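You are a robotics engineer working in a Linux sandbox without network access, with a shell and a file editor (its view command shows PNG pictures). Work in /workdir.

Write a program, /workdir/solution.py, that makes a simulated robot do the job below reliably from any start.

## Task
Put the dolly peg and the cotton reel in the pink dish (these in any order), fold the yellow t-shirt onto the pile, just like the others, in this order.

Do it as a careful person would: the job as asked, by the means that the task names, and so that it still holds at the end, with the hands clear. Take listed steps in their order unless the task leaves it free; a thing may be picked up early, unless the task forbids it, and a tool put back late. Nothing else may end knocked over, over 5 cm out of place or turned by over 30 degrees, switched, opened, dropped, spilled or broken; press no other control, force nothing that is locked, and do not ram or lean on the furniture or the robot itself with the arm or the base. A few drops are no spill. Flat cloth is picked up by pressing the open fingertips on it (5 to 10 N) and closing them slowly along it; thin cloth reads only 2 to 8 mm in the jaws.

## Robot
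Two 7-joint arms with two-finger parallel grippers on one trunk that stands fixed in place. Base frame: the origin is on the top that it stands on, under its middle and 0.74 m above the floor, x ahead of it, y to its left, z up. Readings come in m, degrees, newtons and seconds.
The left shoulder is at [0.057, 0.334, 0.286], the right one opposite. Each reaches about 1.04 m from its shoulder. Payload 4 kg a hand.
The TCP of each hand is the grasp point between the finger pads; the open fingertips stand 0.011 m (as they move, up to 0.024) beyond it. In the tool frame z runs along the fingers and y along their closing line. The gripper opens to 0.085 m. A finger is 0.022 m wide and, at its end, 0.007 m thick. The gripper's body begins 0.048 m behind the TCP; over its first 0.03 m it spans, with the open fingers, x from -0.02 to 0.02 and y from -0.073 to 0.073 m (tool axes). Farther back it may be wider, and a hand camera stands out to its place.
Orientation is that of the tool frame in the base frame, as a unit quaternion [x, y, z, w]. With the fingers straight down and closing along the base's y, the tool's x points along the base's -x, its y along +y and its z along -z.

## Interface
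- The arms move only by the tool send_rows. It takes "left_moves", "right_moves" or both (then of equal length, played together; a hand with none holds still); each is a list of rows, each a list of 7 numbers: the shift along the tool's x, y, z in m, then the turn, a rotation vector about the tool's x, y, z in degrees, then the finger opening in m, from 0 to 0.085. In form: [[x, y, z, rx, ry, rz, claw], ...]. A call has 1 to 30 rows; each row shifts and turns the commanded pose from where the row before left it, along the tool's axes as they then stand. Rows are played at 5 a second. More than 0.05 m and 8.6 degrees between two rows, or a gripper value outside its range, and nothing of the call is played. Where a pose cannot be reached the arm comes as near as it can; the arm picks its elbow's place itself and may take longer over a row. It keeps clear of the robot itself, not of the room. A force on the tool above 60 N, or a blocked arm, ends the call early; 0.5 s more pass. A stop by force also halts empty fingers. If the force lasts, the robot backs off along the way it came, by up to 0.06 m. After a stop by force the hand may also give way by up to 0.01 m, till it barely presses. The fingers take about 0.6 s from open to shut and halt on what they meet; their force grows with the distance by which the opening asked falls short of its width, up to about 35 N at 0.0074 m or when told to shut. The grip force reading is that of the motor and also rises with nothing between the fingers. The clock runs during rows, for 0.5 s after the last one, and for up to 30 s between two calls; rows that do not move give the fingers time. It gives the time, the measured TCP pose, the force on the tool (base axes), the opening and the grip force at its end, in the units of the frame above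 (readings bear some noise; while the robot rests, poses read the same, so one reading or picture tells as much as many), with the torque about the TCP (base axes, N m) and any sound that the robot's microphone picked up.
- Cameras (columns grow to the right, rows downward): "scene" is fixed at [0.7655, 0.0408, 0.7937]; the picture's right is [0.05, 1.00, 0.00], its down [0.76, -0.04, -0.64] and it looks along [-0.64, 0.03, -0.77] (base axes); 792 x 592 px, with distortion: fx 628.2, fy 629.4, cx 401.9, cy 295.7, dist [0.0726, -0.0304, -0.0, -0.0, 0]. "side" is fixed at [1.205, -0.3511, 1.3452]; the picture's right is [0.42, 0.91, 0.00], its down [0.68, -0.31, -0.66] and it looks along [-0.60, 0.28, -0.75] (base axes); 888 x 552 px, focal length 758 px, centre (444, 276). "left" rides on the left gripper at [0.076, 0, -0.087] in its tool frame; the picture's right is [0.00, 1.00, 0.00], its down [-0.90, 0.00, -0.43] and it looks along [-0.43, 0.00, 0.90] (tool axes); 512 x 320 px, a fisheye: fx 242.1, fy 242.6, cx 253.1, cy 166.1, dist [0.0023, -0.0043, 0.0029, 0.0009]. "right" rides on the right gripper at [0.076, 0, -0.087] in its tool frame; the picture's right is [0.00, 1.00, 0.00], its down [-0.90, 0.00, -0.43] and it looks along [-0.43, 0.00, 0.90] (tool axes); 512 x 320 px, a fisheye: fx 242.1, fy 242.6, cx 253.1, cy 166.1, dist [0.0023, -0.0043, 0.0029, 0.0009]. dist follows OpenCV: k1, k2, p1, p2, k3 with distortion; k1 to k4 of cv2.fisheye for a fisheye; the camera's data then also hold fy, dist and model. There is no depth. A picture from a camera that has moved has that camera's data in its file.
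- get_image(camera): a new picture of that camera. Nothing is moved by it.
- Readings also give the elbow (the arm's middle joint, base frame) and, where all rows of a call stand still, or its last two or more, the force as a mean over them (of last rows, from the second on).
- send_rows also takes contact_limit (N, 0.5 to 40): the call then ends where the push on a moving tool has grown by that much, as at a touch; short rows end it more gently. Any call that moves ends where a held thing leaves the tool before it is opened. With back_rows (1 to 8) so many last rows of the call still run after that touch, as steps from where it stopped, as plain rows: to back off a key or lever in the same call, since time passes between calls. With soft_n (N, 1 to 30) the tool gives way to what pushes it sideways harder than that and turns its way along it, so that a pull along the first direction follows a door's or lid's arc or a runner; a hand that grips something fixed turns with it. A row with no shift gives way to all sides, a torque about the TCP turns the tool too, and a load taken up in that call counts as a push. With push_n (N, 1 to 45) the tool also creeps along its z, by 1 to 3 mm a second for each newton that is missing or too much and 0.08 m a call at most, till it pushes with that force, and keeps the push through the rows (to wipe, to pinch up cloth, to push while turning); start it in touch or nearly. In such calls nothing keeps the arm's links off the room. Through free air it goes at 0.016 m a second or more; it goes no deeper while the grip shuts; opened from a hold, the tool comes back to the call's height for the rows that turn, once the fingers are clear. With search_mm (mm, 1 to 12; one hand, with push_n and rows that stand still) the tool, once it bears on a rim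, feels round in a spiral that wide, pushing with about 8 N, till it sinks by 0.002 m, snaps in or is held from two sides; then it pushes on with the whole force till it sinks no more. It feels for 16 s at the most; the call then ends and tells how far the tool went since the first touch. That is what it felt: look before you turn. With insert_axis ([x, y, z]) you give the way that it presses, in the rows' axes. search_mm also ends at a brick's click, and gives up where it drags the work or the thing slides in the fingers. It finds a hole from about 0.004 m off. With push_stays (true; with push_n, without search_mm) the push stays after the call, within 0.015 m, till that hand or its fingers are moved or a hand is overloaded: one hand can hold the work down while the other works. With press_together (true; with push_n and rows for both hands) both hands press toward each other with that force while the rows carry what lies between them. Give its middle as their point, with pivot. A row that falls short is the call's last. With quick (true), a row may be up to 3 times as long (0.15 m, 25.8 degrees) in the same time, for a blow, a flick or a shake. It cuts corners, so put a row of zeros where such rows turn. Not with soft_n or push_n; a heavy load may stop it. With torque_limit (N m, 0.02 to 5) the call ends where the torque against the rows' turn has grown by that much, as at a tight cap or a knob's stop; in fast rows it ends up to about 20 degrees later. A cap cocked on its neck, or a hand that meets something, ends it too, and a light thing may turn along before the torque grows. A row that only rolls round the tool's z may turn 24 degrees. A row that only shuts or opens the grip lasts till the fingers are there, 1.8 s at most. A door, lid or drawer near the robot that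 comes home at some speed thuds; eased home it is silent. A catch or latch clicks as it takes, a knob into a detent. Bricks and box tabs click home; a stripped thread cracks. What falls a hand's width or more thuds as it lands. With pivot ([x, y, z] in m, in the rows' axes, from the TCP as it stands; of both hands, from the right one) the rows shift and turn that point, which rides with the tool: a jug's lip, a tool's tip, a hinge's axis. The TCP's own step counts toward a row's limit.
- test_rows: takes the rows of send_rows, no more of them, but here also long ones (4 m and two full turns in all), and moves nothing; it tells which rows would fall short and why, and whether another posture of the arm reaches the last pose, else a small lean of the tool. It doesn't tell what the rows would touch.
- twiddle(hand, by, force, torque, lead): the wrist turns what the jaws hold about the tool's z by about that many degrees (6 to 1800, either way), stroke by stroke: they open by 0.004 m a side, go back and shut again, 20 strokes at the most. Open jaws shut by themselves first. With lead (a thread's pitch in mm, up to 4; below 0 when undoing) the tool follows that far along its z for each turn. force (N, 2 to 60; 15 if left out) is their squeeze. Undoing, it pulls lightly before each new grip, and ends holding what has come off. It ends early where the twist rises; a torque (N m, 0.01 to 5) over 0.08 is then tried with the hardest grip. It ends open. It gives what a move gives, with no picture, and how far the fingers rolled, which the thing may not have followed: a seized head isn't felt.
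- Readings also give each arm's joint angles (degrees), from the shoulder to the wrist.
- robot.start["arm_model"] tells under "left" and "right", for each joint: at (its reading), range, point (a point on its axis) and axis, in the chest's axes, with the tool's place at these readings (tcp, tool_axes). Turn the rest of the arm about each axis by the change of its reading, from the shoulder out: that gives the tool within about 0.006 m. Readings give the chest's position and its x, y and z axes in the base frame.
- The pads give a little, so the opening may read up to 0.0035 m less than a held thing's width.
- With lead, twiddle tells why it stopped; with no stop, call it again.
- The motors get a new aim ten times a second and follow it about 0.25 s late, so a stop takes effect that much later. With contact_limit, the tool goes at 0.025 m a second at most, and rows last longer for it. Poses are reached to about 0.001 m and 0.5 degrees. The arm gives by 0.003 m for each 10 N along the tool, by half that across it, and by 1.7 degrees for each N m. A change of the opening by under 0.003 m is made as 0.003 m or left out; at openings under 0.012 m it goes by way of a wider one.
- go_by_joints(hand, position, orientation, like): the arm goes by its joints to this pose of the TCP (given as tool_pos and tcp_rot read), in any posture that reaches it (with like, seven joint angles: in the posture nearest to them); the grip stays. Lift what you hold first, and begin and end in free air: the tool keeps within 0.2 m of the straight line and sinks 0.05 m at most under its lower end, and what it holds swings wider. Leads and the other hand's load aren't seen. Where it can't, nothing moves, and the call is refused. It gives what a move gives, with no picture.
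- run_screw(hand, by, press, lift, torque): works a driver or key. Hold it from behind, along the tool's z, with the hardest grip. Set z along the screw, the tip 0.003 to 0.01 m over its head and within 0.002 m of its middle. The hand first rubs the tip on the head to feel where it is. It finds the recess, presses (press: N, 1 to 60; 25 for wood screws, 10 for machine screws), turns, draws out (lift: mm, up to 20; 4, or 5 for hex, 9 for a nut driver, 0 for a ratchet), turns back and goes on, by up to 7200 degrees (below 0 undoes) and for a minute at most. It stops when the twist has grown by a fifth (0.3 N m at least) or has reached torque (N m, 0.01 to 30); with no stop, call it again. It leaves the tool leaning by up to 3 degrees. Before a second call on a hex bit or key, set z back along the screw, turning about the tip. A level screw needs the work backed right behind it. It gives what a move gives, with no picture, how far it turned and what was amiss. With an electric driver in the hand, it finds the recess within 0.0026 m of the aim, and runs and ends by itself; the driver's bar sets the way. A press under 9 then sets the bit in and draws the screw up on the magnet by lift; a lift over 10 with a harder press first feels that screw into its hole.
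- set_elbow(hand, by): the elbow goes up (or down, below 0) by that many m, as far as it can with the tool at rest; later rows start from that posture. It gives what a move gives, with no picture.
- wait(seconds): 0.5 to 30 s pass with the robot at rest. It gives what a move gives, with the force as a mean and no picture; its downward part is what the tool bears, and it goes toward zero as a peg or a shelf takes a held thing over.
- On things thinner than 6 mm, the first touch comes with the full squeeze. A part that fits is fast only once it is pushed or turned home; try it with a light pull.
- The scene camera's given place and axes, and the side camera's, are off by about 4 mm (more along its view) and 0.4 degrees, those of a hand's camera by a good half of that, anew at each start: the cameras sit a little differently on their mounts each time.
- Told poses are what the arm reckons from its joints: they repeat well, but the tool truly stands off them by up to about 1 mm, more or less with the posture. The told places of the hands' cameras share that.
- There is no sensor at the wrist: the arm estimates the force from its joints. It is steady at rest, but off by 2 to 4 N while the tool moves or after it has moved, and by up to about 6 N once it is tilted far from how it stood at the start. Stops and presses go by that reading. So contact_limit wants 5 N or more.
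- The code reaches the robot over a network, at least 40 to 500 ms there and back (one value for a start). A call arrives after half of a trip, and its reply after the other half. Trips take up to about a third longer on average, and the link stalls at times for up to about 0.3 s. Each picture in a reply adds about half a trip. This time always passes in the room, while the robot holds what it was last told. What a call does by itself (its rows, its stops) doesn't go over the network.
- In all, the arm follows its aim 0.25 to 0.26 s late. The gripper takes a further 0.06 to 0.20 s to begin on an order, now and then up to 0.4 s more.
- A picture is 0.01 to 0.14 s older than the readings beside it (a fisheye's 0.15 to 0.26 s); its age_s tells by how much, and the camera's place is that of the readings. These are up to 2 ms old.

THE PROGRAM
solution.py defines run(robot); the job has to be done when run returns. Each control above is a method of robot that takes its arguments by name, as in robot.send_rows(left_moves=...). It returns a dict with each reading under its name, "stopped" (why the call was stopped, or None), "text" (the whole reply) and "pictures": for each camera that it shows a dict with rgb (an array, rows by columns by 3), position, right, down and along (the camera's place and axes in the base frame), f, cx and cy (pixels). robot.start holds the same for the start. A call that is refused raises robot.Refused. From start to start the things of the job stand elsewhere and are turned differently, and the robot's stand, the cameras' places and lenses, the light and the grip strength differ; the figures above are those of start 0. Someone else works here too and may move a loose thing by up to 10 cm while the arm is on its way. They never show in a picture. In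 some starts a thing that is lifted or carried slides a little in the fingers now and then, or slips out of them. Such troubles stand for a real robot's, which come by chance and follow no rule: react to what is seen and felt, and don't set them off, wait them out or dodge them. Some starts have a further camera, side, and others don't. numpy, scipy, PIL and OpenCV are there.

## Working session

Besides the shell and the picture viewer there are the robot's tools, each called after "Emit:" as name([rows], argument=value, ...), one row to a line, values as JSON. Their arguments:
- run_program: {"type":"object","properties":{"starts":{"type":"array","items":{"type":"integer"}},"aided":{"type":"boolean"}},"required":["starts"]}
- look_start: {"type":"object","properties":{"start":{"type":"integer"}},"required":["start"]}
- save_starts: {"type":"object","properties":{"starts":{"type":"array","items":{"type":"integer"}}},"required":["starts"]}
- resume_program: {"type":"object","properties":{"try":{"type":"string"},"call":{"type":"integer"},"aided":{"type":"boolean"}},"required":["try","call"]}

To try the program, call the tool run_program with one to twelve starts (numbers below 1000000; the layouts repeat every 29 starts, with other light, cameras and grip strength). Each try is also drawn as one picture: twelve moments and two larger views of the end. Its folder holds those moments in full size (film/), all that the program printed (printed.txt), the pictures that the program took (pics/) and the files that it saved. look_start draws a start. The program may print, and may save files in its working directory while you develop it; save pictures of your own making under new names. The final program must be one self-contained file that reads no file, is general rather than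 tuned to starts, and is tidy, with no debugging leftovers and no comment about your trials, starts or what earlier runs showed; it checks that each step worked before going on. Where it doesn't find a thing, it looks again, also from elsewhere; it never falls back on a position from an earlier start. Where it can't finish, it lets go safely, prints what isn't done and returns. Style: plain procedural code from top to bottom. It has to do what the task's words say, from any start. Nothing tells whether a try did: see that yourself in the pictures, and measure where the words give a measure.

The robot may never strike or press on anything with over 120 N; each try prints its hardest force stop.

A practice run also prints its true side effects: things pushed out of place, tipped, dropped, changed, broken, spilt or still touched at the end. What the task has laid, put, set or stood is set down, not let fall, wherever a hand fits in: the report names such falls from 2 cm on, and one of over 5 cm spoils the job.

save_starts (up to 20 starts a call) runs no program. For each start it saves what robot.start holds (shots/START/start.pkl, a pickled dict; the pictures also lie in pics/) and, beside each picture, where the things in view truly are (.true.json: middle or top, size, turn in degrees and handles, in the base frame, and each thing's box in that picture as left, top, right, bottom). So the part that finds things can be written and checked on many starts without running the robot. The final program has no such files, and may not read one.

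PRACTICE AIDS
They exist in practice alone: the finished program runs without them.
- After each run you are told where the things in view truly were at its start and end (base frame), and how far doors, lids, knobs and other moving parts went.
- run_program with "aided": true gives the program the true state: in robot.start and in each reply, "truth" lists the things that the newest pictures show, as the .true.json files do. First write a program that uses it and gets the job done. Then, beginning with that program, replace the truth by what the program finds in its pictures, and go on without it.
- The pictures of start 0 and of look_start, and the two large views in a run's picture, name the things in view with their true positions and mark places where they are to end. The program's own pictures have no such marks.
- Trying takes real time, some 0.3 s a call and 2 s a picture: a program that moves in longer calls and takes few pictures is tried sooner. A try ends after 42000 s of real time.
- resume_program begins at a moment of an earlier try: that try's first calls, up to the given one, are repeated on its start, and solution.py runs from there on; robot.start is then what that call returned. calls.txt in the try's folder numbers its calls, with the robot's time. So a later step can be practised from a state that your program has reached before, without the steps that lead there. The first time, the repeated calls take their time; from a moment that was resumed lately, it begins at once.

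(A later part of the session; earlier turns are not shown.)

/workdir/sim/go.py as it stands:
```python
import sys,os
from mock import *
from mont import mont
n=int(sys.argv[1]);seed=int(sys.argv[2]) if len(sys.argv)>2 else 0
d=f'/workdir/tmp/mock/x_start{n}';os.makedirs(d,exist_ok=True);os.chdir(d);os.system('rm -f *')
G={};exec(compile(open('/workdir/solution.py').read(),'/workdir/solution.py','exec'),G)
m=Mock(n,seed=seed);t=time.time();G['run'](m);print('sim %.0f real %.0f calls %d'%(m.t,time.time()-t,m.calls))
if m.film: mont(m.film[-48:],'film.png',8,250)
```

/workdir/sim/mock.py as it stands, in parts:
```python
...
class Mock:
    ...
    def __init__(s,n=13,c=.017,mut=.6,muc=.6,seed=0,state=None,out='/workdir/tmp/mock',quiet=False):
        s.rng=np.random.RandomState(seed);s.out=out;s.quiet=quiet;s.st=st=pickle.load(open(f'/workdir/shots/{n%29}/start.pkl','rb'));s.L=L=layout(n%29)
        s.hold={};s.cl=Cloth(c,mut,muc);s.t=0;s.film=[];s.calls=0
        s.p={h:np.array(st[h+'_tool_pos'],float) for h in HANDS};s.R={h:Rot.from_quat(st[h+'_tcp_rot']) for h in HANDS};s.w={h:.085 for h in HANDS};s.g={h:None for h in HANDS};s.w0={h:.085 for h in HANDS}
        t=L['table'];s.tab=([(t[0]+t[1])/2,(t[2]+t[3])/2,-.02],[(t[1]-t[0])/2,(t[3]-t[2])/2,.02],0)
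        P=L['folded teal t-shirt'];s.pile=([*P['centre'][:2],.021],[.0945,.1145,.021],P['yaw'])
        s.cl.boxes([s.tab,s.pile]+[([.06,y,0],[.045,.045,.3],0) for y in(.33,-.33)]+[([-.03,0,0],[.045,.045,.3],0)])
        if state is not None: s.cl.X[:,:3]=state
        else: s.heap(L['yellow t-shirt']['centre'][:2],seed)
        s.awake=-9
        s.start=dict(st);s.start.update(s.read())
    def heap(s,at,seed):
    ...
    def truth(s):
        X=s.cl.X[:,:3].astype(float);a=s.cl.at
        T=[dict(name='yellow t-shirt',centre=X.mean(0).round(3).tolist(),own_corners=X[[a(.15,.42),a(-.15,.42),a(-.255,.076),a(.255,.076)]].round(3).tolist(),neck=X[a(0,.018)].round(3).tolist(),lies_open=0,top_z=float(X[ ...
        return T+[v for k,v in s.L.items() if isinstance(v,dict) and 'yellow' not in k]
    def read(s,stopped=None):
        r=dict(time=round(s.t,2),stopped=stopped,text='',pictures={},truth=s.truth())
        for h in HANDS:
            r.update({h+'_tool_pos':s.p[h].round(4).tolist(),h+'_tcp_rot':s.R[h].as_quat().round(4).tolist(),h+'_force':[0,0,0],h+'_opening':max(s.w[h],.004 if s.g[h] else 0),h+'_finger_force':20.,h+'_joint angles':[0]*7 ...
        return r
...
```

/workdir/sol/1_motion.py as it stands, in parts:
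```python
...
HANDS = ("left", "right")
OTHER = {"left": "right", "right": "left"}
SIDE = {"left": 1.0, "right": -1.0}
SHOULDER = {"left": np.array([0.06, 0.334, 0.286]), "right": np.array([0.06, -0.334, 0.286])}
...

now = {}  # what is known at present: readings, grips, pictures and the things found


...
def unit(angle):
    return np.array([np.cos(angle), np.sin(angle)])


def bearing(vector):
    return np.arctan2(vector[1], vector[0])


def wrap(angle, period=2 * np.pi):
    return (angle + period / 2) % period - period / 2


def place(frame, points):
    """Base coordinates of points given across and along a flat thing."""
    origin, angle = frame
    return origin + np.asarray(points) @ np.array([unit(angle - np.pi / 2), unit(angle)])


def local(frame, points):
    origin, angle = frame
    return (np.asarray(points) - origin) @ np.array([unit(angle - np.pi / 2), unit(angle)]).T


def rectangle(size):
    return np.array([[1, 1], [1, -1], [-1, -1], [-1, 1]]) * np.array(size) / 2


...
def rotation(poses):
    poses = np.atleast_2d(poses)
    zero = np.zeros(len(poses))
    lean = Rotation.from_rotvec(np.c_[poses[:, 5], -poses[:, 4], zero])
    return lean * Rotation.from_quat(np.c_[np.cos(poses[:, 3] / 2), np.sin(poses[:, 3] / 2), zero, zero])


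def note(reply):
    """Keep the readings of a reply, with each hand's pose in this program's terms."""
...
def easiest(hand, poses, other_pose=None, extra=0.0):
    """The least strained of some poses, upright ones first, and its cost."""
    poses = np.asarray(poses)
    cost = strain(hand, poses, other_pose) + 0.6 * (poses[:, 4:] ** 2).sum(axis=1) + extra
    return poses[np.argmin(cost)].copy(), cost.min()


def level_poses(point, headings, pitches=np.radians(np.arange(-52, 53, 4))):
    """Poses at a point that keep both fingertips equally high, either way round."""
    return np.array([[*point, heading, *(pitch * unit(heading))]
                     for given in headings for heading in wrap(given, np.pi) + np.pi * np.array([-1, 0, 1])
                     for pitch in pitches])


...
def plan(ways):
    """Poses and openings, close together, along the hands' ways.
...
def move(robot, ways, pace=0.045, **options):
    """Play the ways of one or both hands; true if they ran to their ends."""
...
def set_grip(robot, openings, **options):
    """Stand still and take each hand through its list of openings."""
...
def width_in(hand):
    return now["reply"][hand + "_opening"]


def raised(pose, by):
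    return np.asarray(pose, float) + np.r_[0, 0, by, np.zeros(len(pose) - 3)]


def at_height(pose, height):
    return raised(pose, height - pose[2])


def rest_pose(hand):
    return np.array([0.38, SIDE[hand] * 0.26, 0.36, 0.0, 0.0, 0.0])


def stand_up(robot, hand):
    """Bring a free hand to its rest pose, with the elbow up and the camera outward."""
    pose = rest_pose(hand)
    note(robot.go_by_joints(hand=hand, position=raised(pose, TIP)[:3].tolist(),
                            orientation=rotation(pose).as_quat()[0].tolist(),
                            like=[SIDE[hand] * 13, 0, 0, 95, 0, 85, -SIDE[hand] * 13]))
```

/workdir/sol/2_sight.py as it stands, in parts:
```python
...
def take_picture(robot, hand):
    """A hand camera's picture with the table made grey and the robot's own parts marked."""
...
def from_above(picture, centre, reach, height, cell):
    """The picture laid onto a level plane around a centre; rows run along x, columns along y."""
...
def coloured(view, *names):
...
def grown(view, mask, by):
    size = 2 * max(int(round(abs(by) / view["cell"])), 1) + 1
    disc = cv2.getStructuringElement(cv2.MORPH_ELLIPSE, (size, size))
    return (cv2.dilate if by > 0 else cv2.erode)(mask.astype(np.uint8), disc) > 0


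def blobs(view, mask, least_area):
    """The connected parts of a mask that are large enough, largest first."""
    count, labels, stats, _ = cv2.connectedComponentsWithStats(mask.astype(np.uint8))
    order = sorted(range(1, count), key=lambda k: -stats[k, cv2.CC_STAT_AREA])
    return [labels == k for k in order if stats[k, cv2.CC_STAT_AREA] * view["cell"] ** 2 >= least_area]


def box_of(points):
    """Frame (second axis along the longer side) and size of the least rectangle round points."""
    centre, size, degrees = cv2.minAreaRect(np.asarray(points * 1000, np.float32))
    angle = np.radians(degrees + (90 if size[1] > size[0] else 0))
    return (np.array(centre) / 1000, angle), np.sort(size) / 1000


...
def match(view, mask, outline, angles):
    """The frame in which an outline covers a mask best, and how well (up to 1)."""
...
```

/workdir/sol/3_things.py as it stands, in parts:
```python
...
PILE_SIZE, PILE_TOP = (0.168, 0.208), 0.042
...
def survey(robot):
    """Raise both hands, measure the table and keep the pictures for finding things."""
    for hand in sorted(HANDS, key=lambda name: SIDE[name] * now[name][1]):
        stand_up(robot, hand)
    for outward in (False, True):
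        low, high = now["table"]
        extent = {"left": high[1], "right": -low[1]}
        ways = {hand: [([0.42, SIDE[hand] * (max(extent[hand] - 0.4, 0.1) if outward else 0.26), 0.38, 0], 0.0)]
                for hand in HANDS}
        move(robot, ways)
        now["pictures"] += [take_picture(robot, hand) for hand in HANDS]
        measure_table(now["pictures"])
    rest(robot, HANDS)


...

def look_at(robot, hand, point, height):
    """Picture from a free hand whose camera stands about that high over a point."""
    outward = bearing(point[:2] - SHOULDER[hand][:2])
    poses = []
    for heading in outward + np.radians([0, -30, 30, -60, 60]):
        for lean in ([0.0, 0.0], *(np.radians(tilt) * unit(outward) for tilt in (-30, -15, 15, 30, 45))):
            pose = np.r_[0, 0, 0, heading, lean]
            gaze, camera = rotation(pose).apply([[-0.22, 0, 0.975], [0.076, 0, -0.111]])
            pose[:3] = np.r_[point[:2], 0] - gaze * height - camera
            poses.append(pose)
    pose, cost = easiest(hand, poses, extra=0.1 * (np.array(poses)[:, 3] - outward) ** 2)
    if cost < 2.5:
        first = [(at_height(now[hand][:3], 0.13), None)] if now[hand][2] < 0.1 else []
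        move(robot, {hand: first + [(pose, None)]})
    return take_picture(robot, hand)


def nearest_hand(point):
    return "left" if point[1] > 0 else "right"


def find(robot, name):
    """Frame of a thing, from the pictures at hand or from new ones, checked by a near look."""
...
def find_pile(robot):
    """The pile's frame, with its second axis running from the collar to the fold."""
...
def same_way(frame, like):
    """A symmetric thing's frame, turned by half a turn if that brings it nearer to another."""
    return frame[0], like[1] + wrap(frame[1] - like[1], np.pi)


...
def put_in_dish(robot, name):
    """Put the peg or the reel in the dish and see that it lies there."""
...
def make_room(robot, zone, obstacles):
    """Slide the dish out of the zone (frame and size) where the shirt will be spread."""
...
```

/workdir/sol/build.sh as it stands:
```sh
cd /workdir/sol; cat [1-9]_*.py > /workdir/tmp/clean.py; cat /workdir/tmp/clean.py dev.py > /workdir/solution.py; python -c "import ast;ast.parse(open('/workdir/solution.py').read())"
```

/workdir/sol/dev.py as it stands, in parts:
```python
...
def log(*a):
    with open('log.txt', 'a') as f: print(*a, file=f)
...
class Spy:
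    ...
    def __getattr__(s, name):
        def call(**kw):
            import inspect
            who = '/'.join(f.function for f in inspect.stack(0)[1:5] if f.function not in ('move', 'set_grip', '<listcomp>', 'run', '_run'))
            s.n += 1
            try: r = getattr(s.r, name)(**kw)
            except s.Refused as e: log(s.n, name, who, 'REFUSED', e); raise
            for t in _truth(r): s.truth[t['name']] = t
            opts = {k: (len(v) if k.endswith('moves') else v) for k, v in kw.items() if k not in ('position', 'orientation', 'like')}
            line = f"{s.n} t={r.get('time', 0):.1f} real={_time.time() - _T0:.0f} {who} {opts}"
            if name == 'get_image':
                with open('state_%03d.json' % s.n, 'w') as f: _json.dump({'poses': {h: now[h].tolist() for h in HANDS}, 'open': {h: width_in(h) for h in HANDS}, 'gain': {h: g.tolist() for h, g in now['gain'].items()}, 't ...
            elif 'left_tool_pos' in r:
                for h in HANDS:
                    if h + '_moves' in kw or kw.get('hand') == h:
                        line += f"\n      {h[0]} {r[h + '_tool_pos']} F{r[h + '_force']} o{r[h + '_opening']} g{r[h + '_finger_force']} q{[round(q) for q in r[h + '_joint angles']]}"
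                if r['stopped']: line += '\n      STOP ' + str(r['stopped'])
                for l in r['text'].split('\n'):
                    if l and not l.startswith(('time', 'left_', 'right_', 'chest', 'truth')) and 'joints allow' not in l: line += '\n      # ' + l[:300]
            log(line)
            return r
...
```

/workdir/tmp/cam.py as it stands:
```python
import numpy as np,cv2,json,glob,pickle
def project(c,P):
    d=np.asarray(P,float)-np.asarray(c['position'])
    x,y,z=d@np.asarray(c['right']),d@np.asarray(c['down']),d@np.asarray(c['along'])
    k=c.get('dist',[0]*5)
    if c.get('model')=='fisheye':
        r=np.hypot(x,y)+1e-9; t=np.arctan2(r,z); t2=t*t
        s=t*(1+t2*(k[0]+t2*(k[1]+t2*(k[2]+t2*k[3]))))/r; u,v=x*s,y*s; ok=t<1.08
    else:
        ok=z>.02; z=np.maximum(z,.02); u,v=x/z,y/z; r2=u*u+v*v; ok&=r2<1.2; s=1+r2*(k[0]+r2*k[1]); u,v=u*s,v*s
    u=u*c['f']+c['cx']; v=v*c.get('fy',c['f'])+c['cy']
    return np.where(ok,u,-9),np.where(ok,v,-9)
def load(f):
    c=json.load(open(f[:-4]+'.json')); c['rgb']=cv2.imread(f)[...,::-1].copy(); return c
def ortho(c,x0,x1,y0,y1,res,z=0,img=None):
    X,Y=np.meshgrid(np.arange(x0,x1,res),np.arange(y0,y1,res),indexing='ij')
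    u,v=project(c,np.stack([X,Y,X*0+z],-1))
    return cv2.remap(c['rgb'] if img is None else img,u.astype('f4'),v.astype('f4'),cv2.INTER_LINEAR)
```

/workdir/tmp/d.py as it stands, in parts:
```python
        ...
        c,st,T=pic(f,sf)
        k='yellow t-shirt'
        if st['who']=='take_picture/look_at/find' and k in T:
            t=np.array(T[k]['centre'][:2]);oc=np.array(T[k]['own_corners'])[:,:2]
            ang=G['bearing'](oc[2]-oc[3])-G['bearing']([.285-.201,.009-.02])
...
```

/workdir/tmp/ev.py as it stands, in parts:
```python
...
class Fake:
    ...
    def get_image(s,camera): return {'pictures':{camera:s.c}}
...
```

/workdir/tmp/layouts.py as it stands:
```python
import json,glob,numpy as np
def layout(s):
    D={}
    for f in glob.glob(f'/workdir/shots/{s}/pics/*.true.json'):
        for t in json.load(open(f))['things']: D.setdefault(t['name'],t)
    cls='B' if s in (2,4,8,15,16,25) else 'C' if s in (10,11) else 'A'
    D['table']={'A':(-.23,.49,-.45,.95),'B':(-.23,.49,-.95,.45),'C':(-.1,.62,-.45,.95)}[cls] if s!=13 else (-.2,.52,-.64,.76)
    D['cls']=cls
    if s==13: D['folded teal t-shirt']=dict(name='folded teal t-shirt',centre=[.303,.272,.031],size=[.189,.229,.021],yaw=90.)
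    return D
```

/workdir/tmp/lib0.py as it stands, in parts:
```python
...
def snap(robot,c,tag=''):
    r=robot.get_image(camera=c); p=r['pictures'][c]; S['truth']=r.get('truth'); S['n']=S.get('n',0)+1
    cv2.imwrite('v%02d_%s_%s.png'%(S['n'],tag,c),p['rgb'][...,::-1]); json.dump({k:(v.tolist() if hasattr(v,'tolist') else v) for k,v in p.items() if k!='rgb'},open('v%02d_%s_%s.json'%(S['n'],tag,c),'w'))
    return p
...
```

```bash
cd /workdir; python - <<'E'
p='sol/3_things.py';s=open(p).read()
a=s.index('def look_at(');b=s.index('def nearest_hand')
s=s[:a]+'''def look_pose(hand, point, height, other_pose=None):
    """Pose in which a hand's camera stands about that high over a point, and its cost."""
    outward = bearing(point[:2] - SHOULDER[hand][:2])
    poses = []
    for heading in outward + np.radians([0, -30, 30, -60, 60]):
        for lean in ([0.0, 0.0], *(np.radians(tilt) * unit(outward) for tilt in (-30, -15, 15, 30, 45))):
            pose = np.r_[0, 0, 0, heading, lean]
            gaze, camera = rotation(pose).apply([[-0.2, 0, 0.98], [0.076, 0, -0.111]])
            pose[:3] = np.r_[point[:2], 0] - gaze * height - camera
            poses.append(pose)
    return easiest(hand, poses, other_pose, 0.1 * (np.array(poses)[:, 3] - outward) ** 2)


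def look_at(robot, hand, point, height):
    pose, cost = look_pose(hand, point, height)
    if cost < 1.5:
        first = [(at_height(now[hand][:3], 0.13), None)] if now[hand][2] < 0.09 else []
        move(robot, {hand: first + [(pose, 0.0)]})
    return take_picture(robot, hand)


'''+s[b:]
open(p,'w').write(s)
E
cat > sol/4_cloth.py <<'E'


# ---------------------------------------------------------------- handling cloth

PINCH = 0.04  # opening with which the fingertips are pressed on the cloth


def settle(choices):
    """For each hand the least strained of its poses, given the other's; and their cost."""
    poses = {hand: easiest(hand, choices[hand], rest_pose(OTHER[hand]) + [0, 0, 9, 0, 0, 0])[0] for hand in choices}
    costs = {}
    for hand in [*choices] * 2:
        poses[hand], costs[hand] = easiest(hand, choices[hand], poses.get(OTHER[hand]))
    return poses, sum(costs.values())


def leaning(point, heading):
    """Poses at a point with the fingers leaning every way."""
    steps = np.radians(np.arange(-60, 61, 7.5))
    leans = np.stack(np.meshgrid(steps, steps), axis=-1).reshape(-1, 2)
    leans = leans[np.linalg.norm(leans, axis=1) < 1.1]
    return np.c_[np.tile([*point, heading], (len(leans), 1)), leans]


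def plan_pair(spots, headings, ends, turn=0.0, orders=(HANDS, HANDS[::-1])):
    """Hands for two spots, with their poses to pinch them and their poses at the ends."""
    plans = []
    for hands in orders:
        options = []
        for hand, spot, given in zip(hands, spots, headings):
            outward = bearing(spot[:2] - SHOULDER[hand][:2])
            first = outward + wrap(given - outward, np.pi)
            options.append([first, first - np.pi * np.sign(first - outward)])
        for pair in [(a, b) for a in options[0] for b in options[1]]:
            takes, cost = settle({hand: np.array([[*spot, heading, *(pitch * unit(heading))] for pitch in PITCHES])
                                  for hand, spot, heading in zip(hands, spots, pair)})
            puts, more = settle({hand: leaning(end, heading + turn) for hand, end, heading in zip(hands, ends, pair)})
            rolls = sum((takes[hand][3] - now[hand][3]) ** 2 for hand in hands)
            plans.append((cost + more + 0.02 * rolls, hands, takes, puts))
    log('pair', [round(plan[0], 2) for plan in plans], *min(plans, key=lambda entry: entry[0])[1:])
    return min(plans, key=lambda entry: entry[0])[1:]


def backed(pose, height):
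    """A pose drawn back along its fingers to a height."""
    axis = rotation(pose).apply([0, 0, 1])[0]
    return np.r_[pose[:3] + axis * (height - pose[2]) / axis[2], pose[3:]]


def holding(hands):
    return all(width_in(hand) > 0.002 for hand in hands)


def pinch(robot, poses, above=0.08):
    """Press the open fingertips on the cloth and shut them; true if every hand has some."""
    ways = {hand: [(backed(pose, above), PINCH), (backed(pose, pose[2] + 0.011 * np.linalg.norm(pose[4:])), PINCH)]
            for hand, pose in poses.items()}
    move(robot, ways)
    set_grip(robot, {hand: [PINCH, 0.75 * PINCH, 0.5 * PINCH, 0.0] for hand in poses}, push_n=8)
    return holding(poses)


def let_go(robot, hands):
    """Open the fingers where they are and draw them back."""
    set_grip(robot, {hand: [0.03] for hand in hands})
    move(robot, {hand: [(backed(now[hand], now[hand][2] + 0.05), None),
                        (raised(backed(now[hand], now[hand][2] + 0.05), 0.06), 0.0)] for hand in hands})


def carry(robot, ways, pace=0.045):
    """Take held cloth along ways of bare targets; true if it is still held at their ends."""
    held = [hand for hand in ways if holding([hand])]
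    move(robot, {hand: [(target, None) for target in way] for hand, way in ways.items()}, pace)
    return not now["reply"]["stopped"] and holding(held)


def cloth_in(picture, centre, height=0.005):
    """The view from above around a centre and the shirt's mask in it."""
    low, high = now["table"]
    now["table"] = (low - 0.02, high + 0.02)
    view = from_above(picture, centre, 0.42, height, 0.002)
    now["table"] = (low, high)
    parts = blobs(view, grown(view, grown(view, coloured(view, "yellow"), -0.004), 0.004), 0.004)
    return view, sum(parts, np.zeros_like(view["known"])) > 0


def corner_of(view, mask, direction, inset):
    """A spot just inside the mask's farthest point in a direction, and the corner's direction."""
    points = view["xy"][mask]
    tip = points[np.argmax(points @ direction)]
    outward = bearing(tip - points[np.linalg.norm(points - tip, axis=1) < 0.045].mean(axis=0))
    return tip - inset * unit(outward), outward


def notch_of(view, mask):
    """A spot just inside the deepest notch of a heap, where its layers part."""
    outline = max(cv2.findContours(mask.astype(np.uint8), cv2.RETR_EXTERNAL, cv2.CHAIN_APPROX_NONE)[0], key=len)
    hull = cv2.convexHull(outline)
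    column, row = max(outline[:, 0], key=lambda point: cv2.pointPolygonTest(hull, point.astype(float), True))
    outward = bearing(view["xy"][row, column] - view["xy"][mask].mean(axis=0))
    return view["xy"][row, column] - V["notch"] * unit(outward), outward


# ---------------------------------------------------------------- spreading the shirt

# Half the flat shirt, across from its middle and down from its shoulders.
HALF = np.array([(0, 0.018), (0.05, 0), (0.146, 0.022), (0.255, 0.076), (0.215, 0.166), (0.15, 0.14), (0.15, 0.42)])
SLEEVE_GRIP, HEM_GRIP = np.array([0.238, 0.083]), np.array([0.137, 0.404])
FOLD = 0.083  # the side folds lie this far from the middle


def choose_work_place():
    """Keep where the shirt's middle will lie, and the side on which the pile is."""
    low, high = now["table"]
    side = np.sign(now["pile"][0][1] - (low[1] + high[1]) / 2)
    edge = (side * place(now["pile"], rectangle(PILE_SIZE))[:, 1]).min()
    now["side"], now["work"] = side, np.array([min(high[0], 0.55) - 0.235, side * min(0, edge - 0.27)])


def draw_out(robot, first, second):
    """Hang the shirt from one hand, trail it over the table and give the other its far corner."""
    side, (x, y) = now["side"], now["work"]
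    frame = find(robot, "shirt")
    if frame is None:
        return False
    spot, outward = notch_of(*cloth_in(now["latest"], frame[0], 0.025))
    aside = np.r_[0.38, side * max(0.26, side * spot[1] + 0.33, side * y + 0.55), 0.36, 0, 0, 0]
    pose, _ = easiest(first, level_poses([*spot, 0.018], outward + np.radians([-30, -15, 0, 15, 30]) + V["turn1"]), aside)
    move(robot, {first: [(at_height(now[first], max(now[first][2], 0.2)), None)], second: [(aside, None)]})
    if not pinch(robot, {first: pose}, 0.12):
        return False
    heading = now[first][3] + wrap(side * 0.5 - now[first][3], np.pi / 2) * 0
    start, end = [x + 0.08, y + side * 0.21], [x + 0.08, y - side * 0.22]
    middle = 0.6 * spot + 0.4 * np.array(start)
    if not carry(robot, {first: [[*spot, 0.15], [*middle, 0.42], [*start, 0.56], [*start, 0.44], [*end, 0.05]]}):
        return False
    view, mask = cloth_in(look_at(robot, second, np.array([x + 0.08, y + side * 0.16]), 0.36), now["work"], 0.01)
    show(robot, 'trail', view, mask)
    if not mask.any():
        return False
    points = view["xy"][mask]
    farthest = points[np.argmax(np.linalg.norm(points - now[first][:2], axis=1))]
    spot, outward = corner_of(view, mask, unit(bearing(farthest - now[first][:2])), 0.017)
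    pose, _ = easiest(second, level_poses([*spot, 0.008], outward + np.radians([-20, 0, 20])))
    return pinch(robot, {second: pose})


def find_sleeve(robot, first, second):
    """Lay the shirt down between the hands and take the sleeve that falls out at the far side."""
    side, (x, y) = now["side"], now["work"]
    span = min(np.linalg.norm(now[first][:3] - now[second][:3]) - 0.02, 0.46)
    ways = {}
    for hand, sign in ((first, -side), (second, side)):
        across = y + sign * span / 2
        ways[hand] = [[now[hand][0], across, 0.1], [x + 0.2, across, 0.42], [x + 0.2, across, 0.3], [x - 0.07, across, 0.035]]
    if not carry(robot, ways):
        return False
    let_go(robot, [first])
    view, mask = cloth_in(look_at(robot, first, np.array([x + 0.12, y - side * 0.02]), 0.42), now["work"])
    show(robot, 'diag', view, mask)
    if not mask.any():
        return False
    spot, outward = corner_of(view, mask, unit(side * 0.45), 0.018)
    pose, _ = easiest(first, level_poses([*spot, 0.008], outward + np.radians([70, 90, 110]) + V["turn3"]))
    return pinch(robot, {first: pose})


def lay_flat(robot, sleeve, hem):
    """Hang the shirt by a sleeve and the hem corner below it and draw it onto the table."""
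    x, y = now["work"]
    out = min(now["table"][1][0] + V["over"], now["room"][1][0] - 0.09)
    apart = SIDE[sleeve] * V["span"] / 2
    near, far = y - SIDE[sleeve] * 0.032 + 0 * apart, 0
    ys = {sleeve: near + apart, hem: near - apart}
    drop = {sleeve: 0.0, hem: V["drop"]}
    low = 0.5 if out < now["table"][1][0] + 0.05 else V["low"]
    ways = {hand: [at_height(now[hand][:3], 0.1), [x + 0.1, ys[hand], 0.56 - drop[hand]], [out, ys[hand], 0.56 - drop[hand]],
                   [out, ys[hand], low - drop[hand]]] for hand in HANDS}
    if not carry(robot, ways):
        return False
    show(robot, 'hang')
    ways = {sleeve: [[x - 0.155, ys[sleeve], 0.17], [x - FOLD - 0.01, ys[sleeve], 0.145]],
            hem: [[x - 0.125, ys[hem], 0.04], [x - FOLD - 0.01, ys[hem], 0.05]]}
    return carry(robot, ways)


# ---------------------------------------------------------------- folding

def fold_near_side(robot, sleeve, hem):
    """Lay the side that the hands hold over the shirt's back."""
    x = now["work"][0]
    ways = {hand: [[x + grip[0] - 2 * FOLD, now[hand][1], 0.015]] for hand, grip in ((sleeve, SLEEVE_GRIP), (hem, HEM_GRIP))}
    done = carry(robot, ways, 0.03)
    let_go(robot, HANDS)
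    return done


def look_over(robot, centre, height):
    """The shirt's mask from above, with both hands free."""
    hand = nearest_hand(centre)
    aside = rest_pose(OTHER[hand])
    aside[1] = SIDE[OTHER[hand]] * max(0.26, SIDE[OTHER[hand]] * centre[1] + 0.38)
    move(robot, {hand: [(look_pose(hand, centre, height, aside)[0], 0.0)], OTHER[hand]: [(aside, 0.0)]})
    return cloth_in(take_picture(robot, hand), centre)


def fit_outline(view, mask, outline, angle):
    frame, _ = match(view, mask, outline, angle + np.radians(np.arange(-30, 31, 6)))
    return match(view, mask, outline, frame[1] + np.radians(np.arange(-4, 4.1, 1)))


def fold_far_side(robot, sleeve, hem):
    """Take the far sleeve and hem corner, draw the shirt outward and lay them over its back."""
    view, mask = look_over(robot, now["work"] + [0.07, 0], 0.52)
    far = -SIDE[sleeve]
    outline = np.r_[HALF, [(-FOLD, 0.42), (-FOLD, 0.008), (-0.05, 0)]] * [far, 1]
    frame, fit = fit_outline(view, mask, outline, far * np.pi / 2)
    show(robot, 'one %.2f' % fit, view, mask, place(frame, outline))
    spots = []
    for grip, direction in ((SLEEVE_GRIP, (0.94, -0.34)), (HEM_GRIP, (0.707, 0.707))):
        close = mask & (np.linalg.norm(view["xy"] - place(frame, grip * [far, 1]), axis=-1) < 0.09)
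        if not close.any():
            return False
        spots.append(corner_of(view, close, place((0, frame[1]), np.array(direction) * [far, 1]), 0.018)[0])
    shifted = (frame[0] + [V["shift"], 0], frame[1])
    ends = [np.r_[place(shifted, [far * (2 * FOLD - grip[0]), grip[1]]), 0.018] for grip in (SLEEVE_GRIP, HEM_GRIP)]
    _, takes, puts = plan_pair([np.r_[spot, 0.008] for spot in spots], [frame[1]] * 2, ends, orders=[(sleeve, hem)])
    if not pinch(robot, takes):
        return False
    ways = {}
    for hand, (across, along) in ((sleeve, SLEEVE_GRIP), (hem, HEM_GRIP)):
        ways[hand] = [at_height(now[hand][:3], 0.02), [*place(shifted, [far * (across - 0.008), along]), 0.02],
                      [*place(shifted, [far * (FOLD + 0.005), along]), 0.9 * (across - FOLD) + 0.005], puts[hand]]
    done = carry(robot, ways, 0.035)
    let_go(robot, HANDS)
    now["shirt"] = shifted
    return done


def fold_in_half(robot):
    """Lay the hem on the shoulders."""
    view, mask = look_over(robot, place(now["shirt"], [0, 0.21]), 0.5)
    if not mask.any():
        return False
    box, size = box_of(view["xy"][mask])
    box = same_way(box, now["shirt"])
    show(robot, 'strip %.3f %.3f' % tuple(size), view, mask, place(box, rectangle(size)))
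    inside = local(box, view["xy"][mask])
    hem = inside[inside[:, 1] > size[1] / 2 - 0.06]
    sides = np.percentile(hem[:, 0], [1, 99]) + [V["hemin"], -V["hemin"]]
    spots = [[across, hem[np.abs(hem[:, 0] - across) < 0.015, 1].max(initial=0.15) - 0.016] for across in sides]
    ends = [[across - sides.mean(), 0.025 - size[1] / 2] for across in sides]
    hands, takes, puts = plan_pair([np.r_[place(box, spot), 0.012] for spot in spots], [box[1] + V["turnh"]] * 2,
                                   [np.r_[place(box, end), 0.025] for end in ends])
    if not pinch(robot, takes):
        return False
    ways = {}
    for hand in hands:
        begin, end = now[hand], puts[hand]
        ways[hand] = [raised(begin, 0.015), at_height(0.75 * begin + 0.25 * end, 0.125), at_height(0.5 * begin + 0.5 * end, 0.175),
                      at_height(0.25 * begin + 0.75 * end, 0.125), end]
    done = carry(robot, ways, 0.035)
    let_go(robot, HANDS)
    now["shirt"] = (place(box, [0, -size[1] / 2]), box[1])
    return done


def put_on_pile(robot):
    """Take the folded shirt by its shoulders and lay it, turned over, on the pile."""
    view, mask = look_over(robot, place(now["shirt"], [0, 0.1]), 0.42)
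    if not mask.any():
        return False
    box, fit = fit_outline(view, mask, rectangle((0.175, 0.215)), now["shirt"][1])
    inside = local(box, view["xy"][mask])
    low, high = np.percentile(inside, [1, 99], axis=0)
    show(robot, 'packet %.3f %.3f' % tuple(high - low), view, mask, place(box, rectangle((0.175, 0.215))))
    sides = np.array([low[0] + V["endin"], high[0] - V["endin"]])
    spots = [[across, inside[np.abs(inside[:, 0] - across) < 0.012, 1].min(initial=0) + V["enddeep"]] for across in sides]
    pile = now["pile"]
    ends = [np.array([sides.mean() - across, along - (low[1] + high[1]) / 2]) for across, along in spots]
    turn = wrap(pile[1] + np.pi - box[1])
    hands, takes, puts = plan_pair([np.r_[place(box, spot), 0.02] for spot in spots], [box[1] + V["turnp"]] * 2,
                                   [np.r_[place(pile, end), PILE_TOP + 0.02] for end in ends], turn)
    if not pinch(robot, takes):
        return False
    length = high[1] - low[1] - V["enddeep"]
    top = PILE_TOP + length + 0.05
    begin = place(box, [sides.mean(), low[1] + V["enddeep"] + 0.08])
    finish = place(pile, [0, (high[1] - low[1]) / 2 - 0.01])
    centre = np.mean([now[hand][:2] for hand in hands], axis=0)
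    ways = {hand: [raised(now[hand], 0.02)] for hand in hands}
    for hand, end in zip(hands, ends):
        for share in (0, 0.25, 0.5, 0.75, 1):
            frame = (begin + share * (finish - begin), box[1] + share * turn)
            spot = place(frame, local((centre, box[1]), now[hand][:2]))
            ways[hand].append([*spot, top, now[hand][3] + share * turn])
        ways[hand] += [[*place(pile, [end[0], (high[1] - low[1]) / 2 - 0.01]), PILE_TOP + length + 0.01], puts[hand]]
    if not carry(robot, {hand: way[:-2] for hand, way in ways.items()}, 0.04):
        return False
    show(robot, 'over')
    done = carry(robot, {hand: way[-2:] for hand, way in ways.items()}, 0.025)
    let_go(robot, HANDS)
    return done
E
python - <<'E'
p='/workdir/sol/1_motion.py';s=open(p).read()
s=s.replace("def level_poses(point, headings, pitches=np.radians(np.arange(-52, 53, 4))):","def level_poses(point, headings, pitches=PITCHES):")
s=s.replace("\nnow = {}","PITCHES = np.radians(np.arange(-52, 53, 4))\n\nnow = {}")
open(p,'w').write(s)
p='/workdir/sol/4_cloth.py';s=open(p).read()
s=s.replace('''    heading = now[first][3] + wrap(side * 0.5 - now[first][3], np.pi / 2) * 0
''','').replace('''    near, far = y - SIDE[sleeve] * 0.032 + 0 * apart, 0
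''','''    near = y - SIDE[sleeve] * 0.032
''')
open(p,'w').write(s)
E
cat > sol/9_run.py <<'E'


def begin(robot):
    now.clear()
    now.update(grip={hand: 0.085 for hand in HANDS}, gain={}, pictures=[],
               table=(np.array([-0.16, -0.4]), np.array([0.5, 0.4])),
               room=(np.array([-0.2, -0.44]), np.array([0.6, 0.44])))
    note(robot.start)


def run(robot):
    begin(robot)
    survey(robot)
    log('table', now['table'], now['room'])
    now['pile'] = find_pile(robot)
    log('pile', now['pile'][0], np.degrees(now['pile'][1]))
    heap = find(robot, 'shirt')
    view = from_above(now['latest'], heap[0], 0.2, 0.025, 0.01)
    obstacles = view['xy'][coloured(view, 'yellow', 'teal')]
    for name in ('reel', 'peg'):
        ok = put_in_dish(robot, name)
        print(name, ok, end=' ')
    choose_work_place()
    zone = ((now['work'] + [0.08, 0], np.pi / 2), (0.56, 0.54))
    print('room', make_room(robot, zone, obstacles), np.round(now['dish'][0], 2), end=' ')
    first = "right" if now['side'] > 0 else "left"
    second = OTHER[first]
    for step, args in ((draw_out, (first, second)), (find_sleeve, (first, second)), (lay_flat, (first, second)), (peek, (first, second)),
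                       (fold_near_side, (first, second)), (fold_far_side, (first, second)), (fold_in_half, ()), (put_on_pile, ())):
        ok = step(robot, *args)
        log('STEP', step.__name__, ok)
        if not ok:
            print('failed', step.__name__)
            show(robot, 'failed')
            return
    view, mask = look_over(robot, now['pile'][0], 0.42)
    show(robot, 'end', view, mask)
E
cat >> sol/dev.py <<'E'
import os as _os
START = int(_os.getcwd().split('start')[-1])
V = dict(notch=0.02, turn1=0.0, turn3=0.0, over=0.10, span=0.34, drop=0.08, low=0.3, shift=0.08, hemin=0.025, turnh=0.0, endin=0.022, enddeep=0.022, turnp=0.0)
exec(open('/workdir/sol/variants.py').read())
_shown = [0]
def show(robot, tag, view=None, mask=None, outline=None):
    _shown[0] += 1; name = 'v%02d_%s' % (_shown[0], tag.split()[0])
    if view is not None:
        im = view['rgb'][..., ::-1].copy(); im[~view['known']] //= 2
        im[cv2.Canny(mask.astype('u1') * 255, 1, 2) > 0] = (255, 0, 0)
        if outline is not None: cv2.polylines(im, [((outline - view['xy'][0, 0]) / view['cell'])[:, ::-1].astype('i4')], True, (0, 0, 255), 1)
        cv2.putText(im, tag, (4, im.shape[0] - 8), 0, .55, (0, 0, 255), 2); cv2.imwrite(name + '_top.png', im)
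    if view is None or V.get('all', 1):
        spot = np.r_[now['work'] + [0.08, 0], 0.1]; best = None
        for cam in ('scene', 'side'):
            c = robot.start['pictures'].get(cam)
            if c:
                d = spot - c['position']; z = d @ c['along']; h, w = c['rgb'].shape[:2]
                room = min((w / 2 - abs(d @ c['right']) / z * c['f']), (h / 2 - abs(d @ c['down']) / z * c['f'])) * z / c['f']
                score = min(room, .33) - .02 * z
                if best is None or score > best[0]: best = (score, cam)
        p = robot.get_image(camera=best[1])['pictures'][best[1]]; cv2.imwrite(name + '_cam.png', p['rgb'][..., ::-1])
    t = SPY.truth.get('yellow t-shirt', {})
    log('SHOW', tag, {k: t.get(k) for k in ('centre', 'own_corners', 'neck', 'lies_open', 'top_z')})
def peek(robot, a, b):
    view, mask = cloth_in(take_picture(robot, a), now['work']); take_picture(robot, b); show(robot, 'laid', view, mask); return True
E
echo "" > sol/variants.py
python - <<'E'
p='/workdir/sol/dev.py';s=open(p).read()
s=s.replace("            s.n += 1\n","            s.n += 1\n            if _time.time() - _T0 > V.get('limit', 7000): raise TimeoutError\n")
open(p,'w').write(s)
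E
sh sol/build.sh; cd sim; time python go.py 13; grep -E "STEP|SHOW|pair|Trace|Error" ../tmp/mock/x_start13/log.txt | cut -c1-420
```

```text
   put cotton reel [ 0.261 -0.394  0.026]
reel True    put dolly peg [ 0.213 -0.38   0.013]
peg True    put pink dish [ 0.224 -0.515  0.019]
room True [ 0.22 -0.51] ew, mask)
    ~~~~^^^^^^^^^^^^^^^^^^^^^^^^^^^^
  File "/workdir/solution.py", line 1145, in show
    p = robot.get_image(camera=best[1])['pictures'][best[1]]; cv2.imwrite(name + '_cam.png', p['rgb'][..., ::-1])
                               ~~~~^^^
TypeError: 'NoneType' object is not subscriptable

sim 91 real 7 calls 48
Traceback (most recent call last):
TypeError: 'NoneType' object is not subscriptable
real	0m7.877s
user	0m7.802s
sys	0m0.293s
```

```bash
cd /workdir; sed -i "s/s.start=dict(st);s.start.update(s.read())/s.start=dict(st);s.start.update(s.read());s.start['pictures']=st['pictures']/" sim/mock.py; cd sim; time python go.py 13; grep -E "STEP|SHOW|pair|Trace|Error" ../tmp/mock/x_start13/log.txt | cut -c1-420
```

```text
   put cotton reel [ 0.261 -0.394  0.026]
reel True    put dolly peg [ 0.213 -0.38   0.013]
peg True    put pink dish [ 0.224 -0.515  0.019]
room True [ 0.22 -0.51] failed find_sleeve
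sim 110 real 14 calls 56
SHOW trail {'centre': [0.348, -0.252, 0.03], 'own_corners': [[0.374, -0.3, 0.055], [0.278, -0.136, 0.005], [0.297, -0.058, 0.002], [0.477, -0.221, 0.002]], 'neck': [0.39, -0.228, 0.009], 'lies_open': 0, 'top_z': 0.08216819167137146}
STEP draw_out True
SHOW diag {'centre': [0.372, -0.068, 0.192], 'own_corners': [[0.396, -0.088, 0.254], [0.424, -0.069, 0.064], [0.22, 0.027, 0.044], [0.466, -0.075, 0.152]], 'neck': [0.371, -0.129, 0.121], 'lies_open': 0, 'top_z': 0.32548707723617554}
STEP find_sleeve False
SHOW failed {'centre': [0.379, -0.074, 0.024], 'own_corners': [[0.431, -0.075, 0.002], [0.427, -0.045, 0.002], [0.22, 0.027, 0.044], [0.466, -0.046, 0.002]], 'neck': [0.363, -0.107, 0.002], 'lies_open': 0, 'top_z': 0.06415852904319763}
real	0m14.326s
user	0m14.259s
sys	0m0.316s
```

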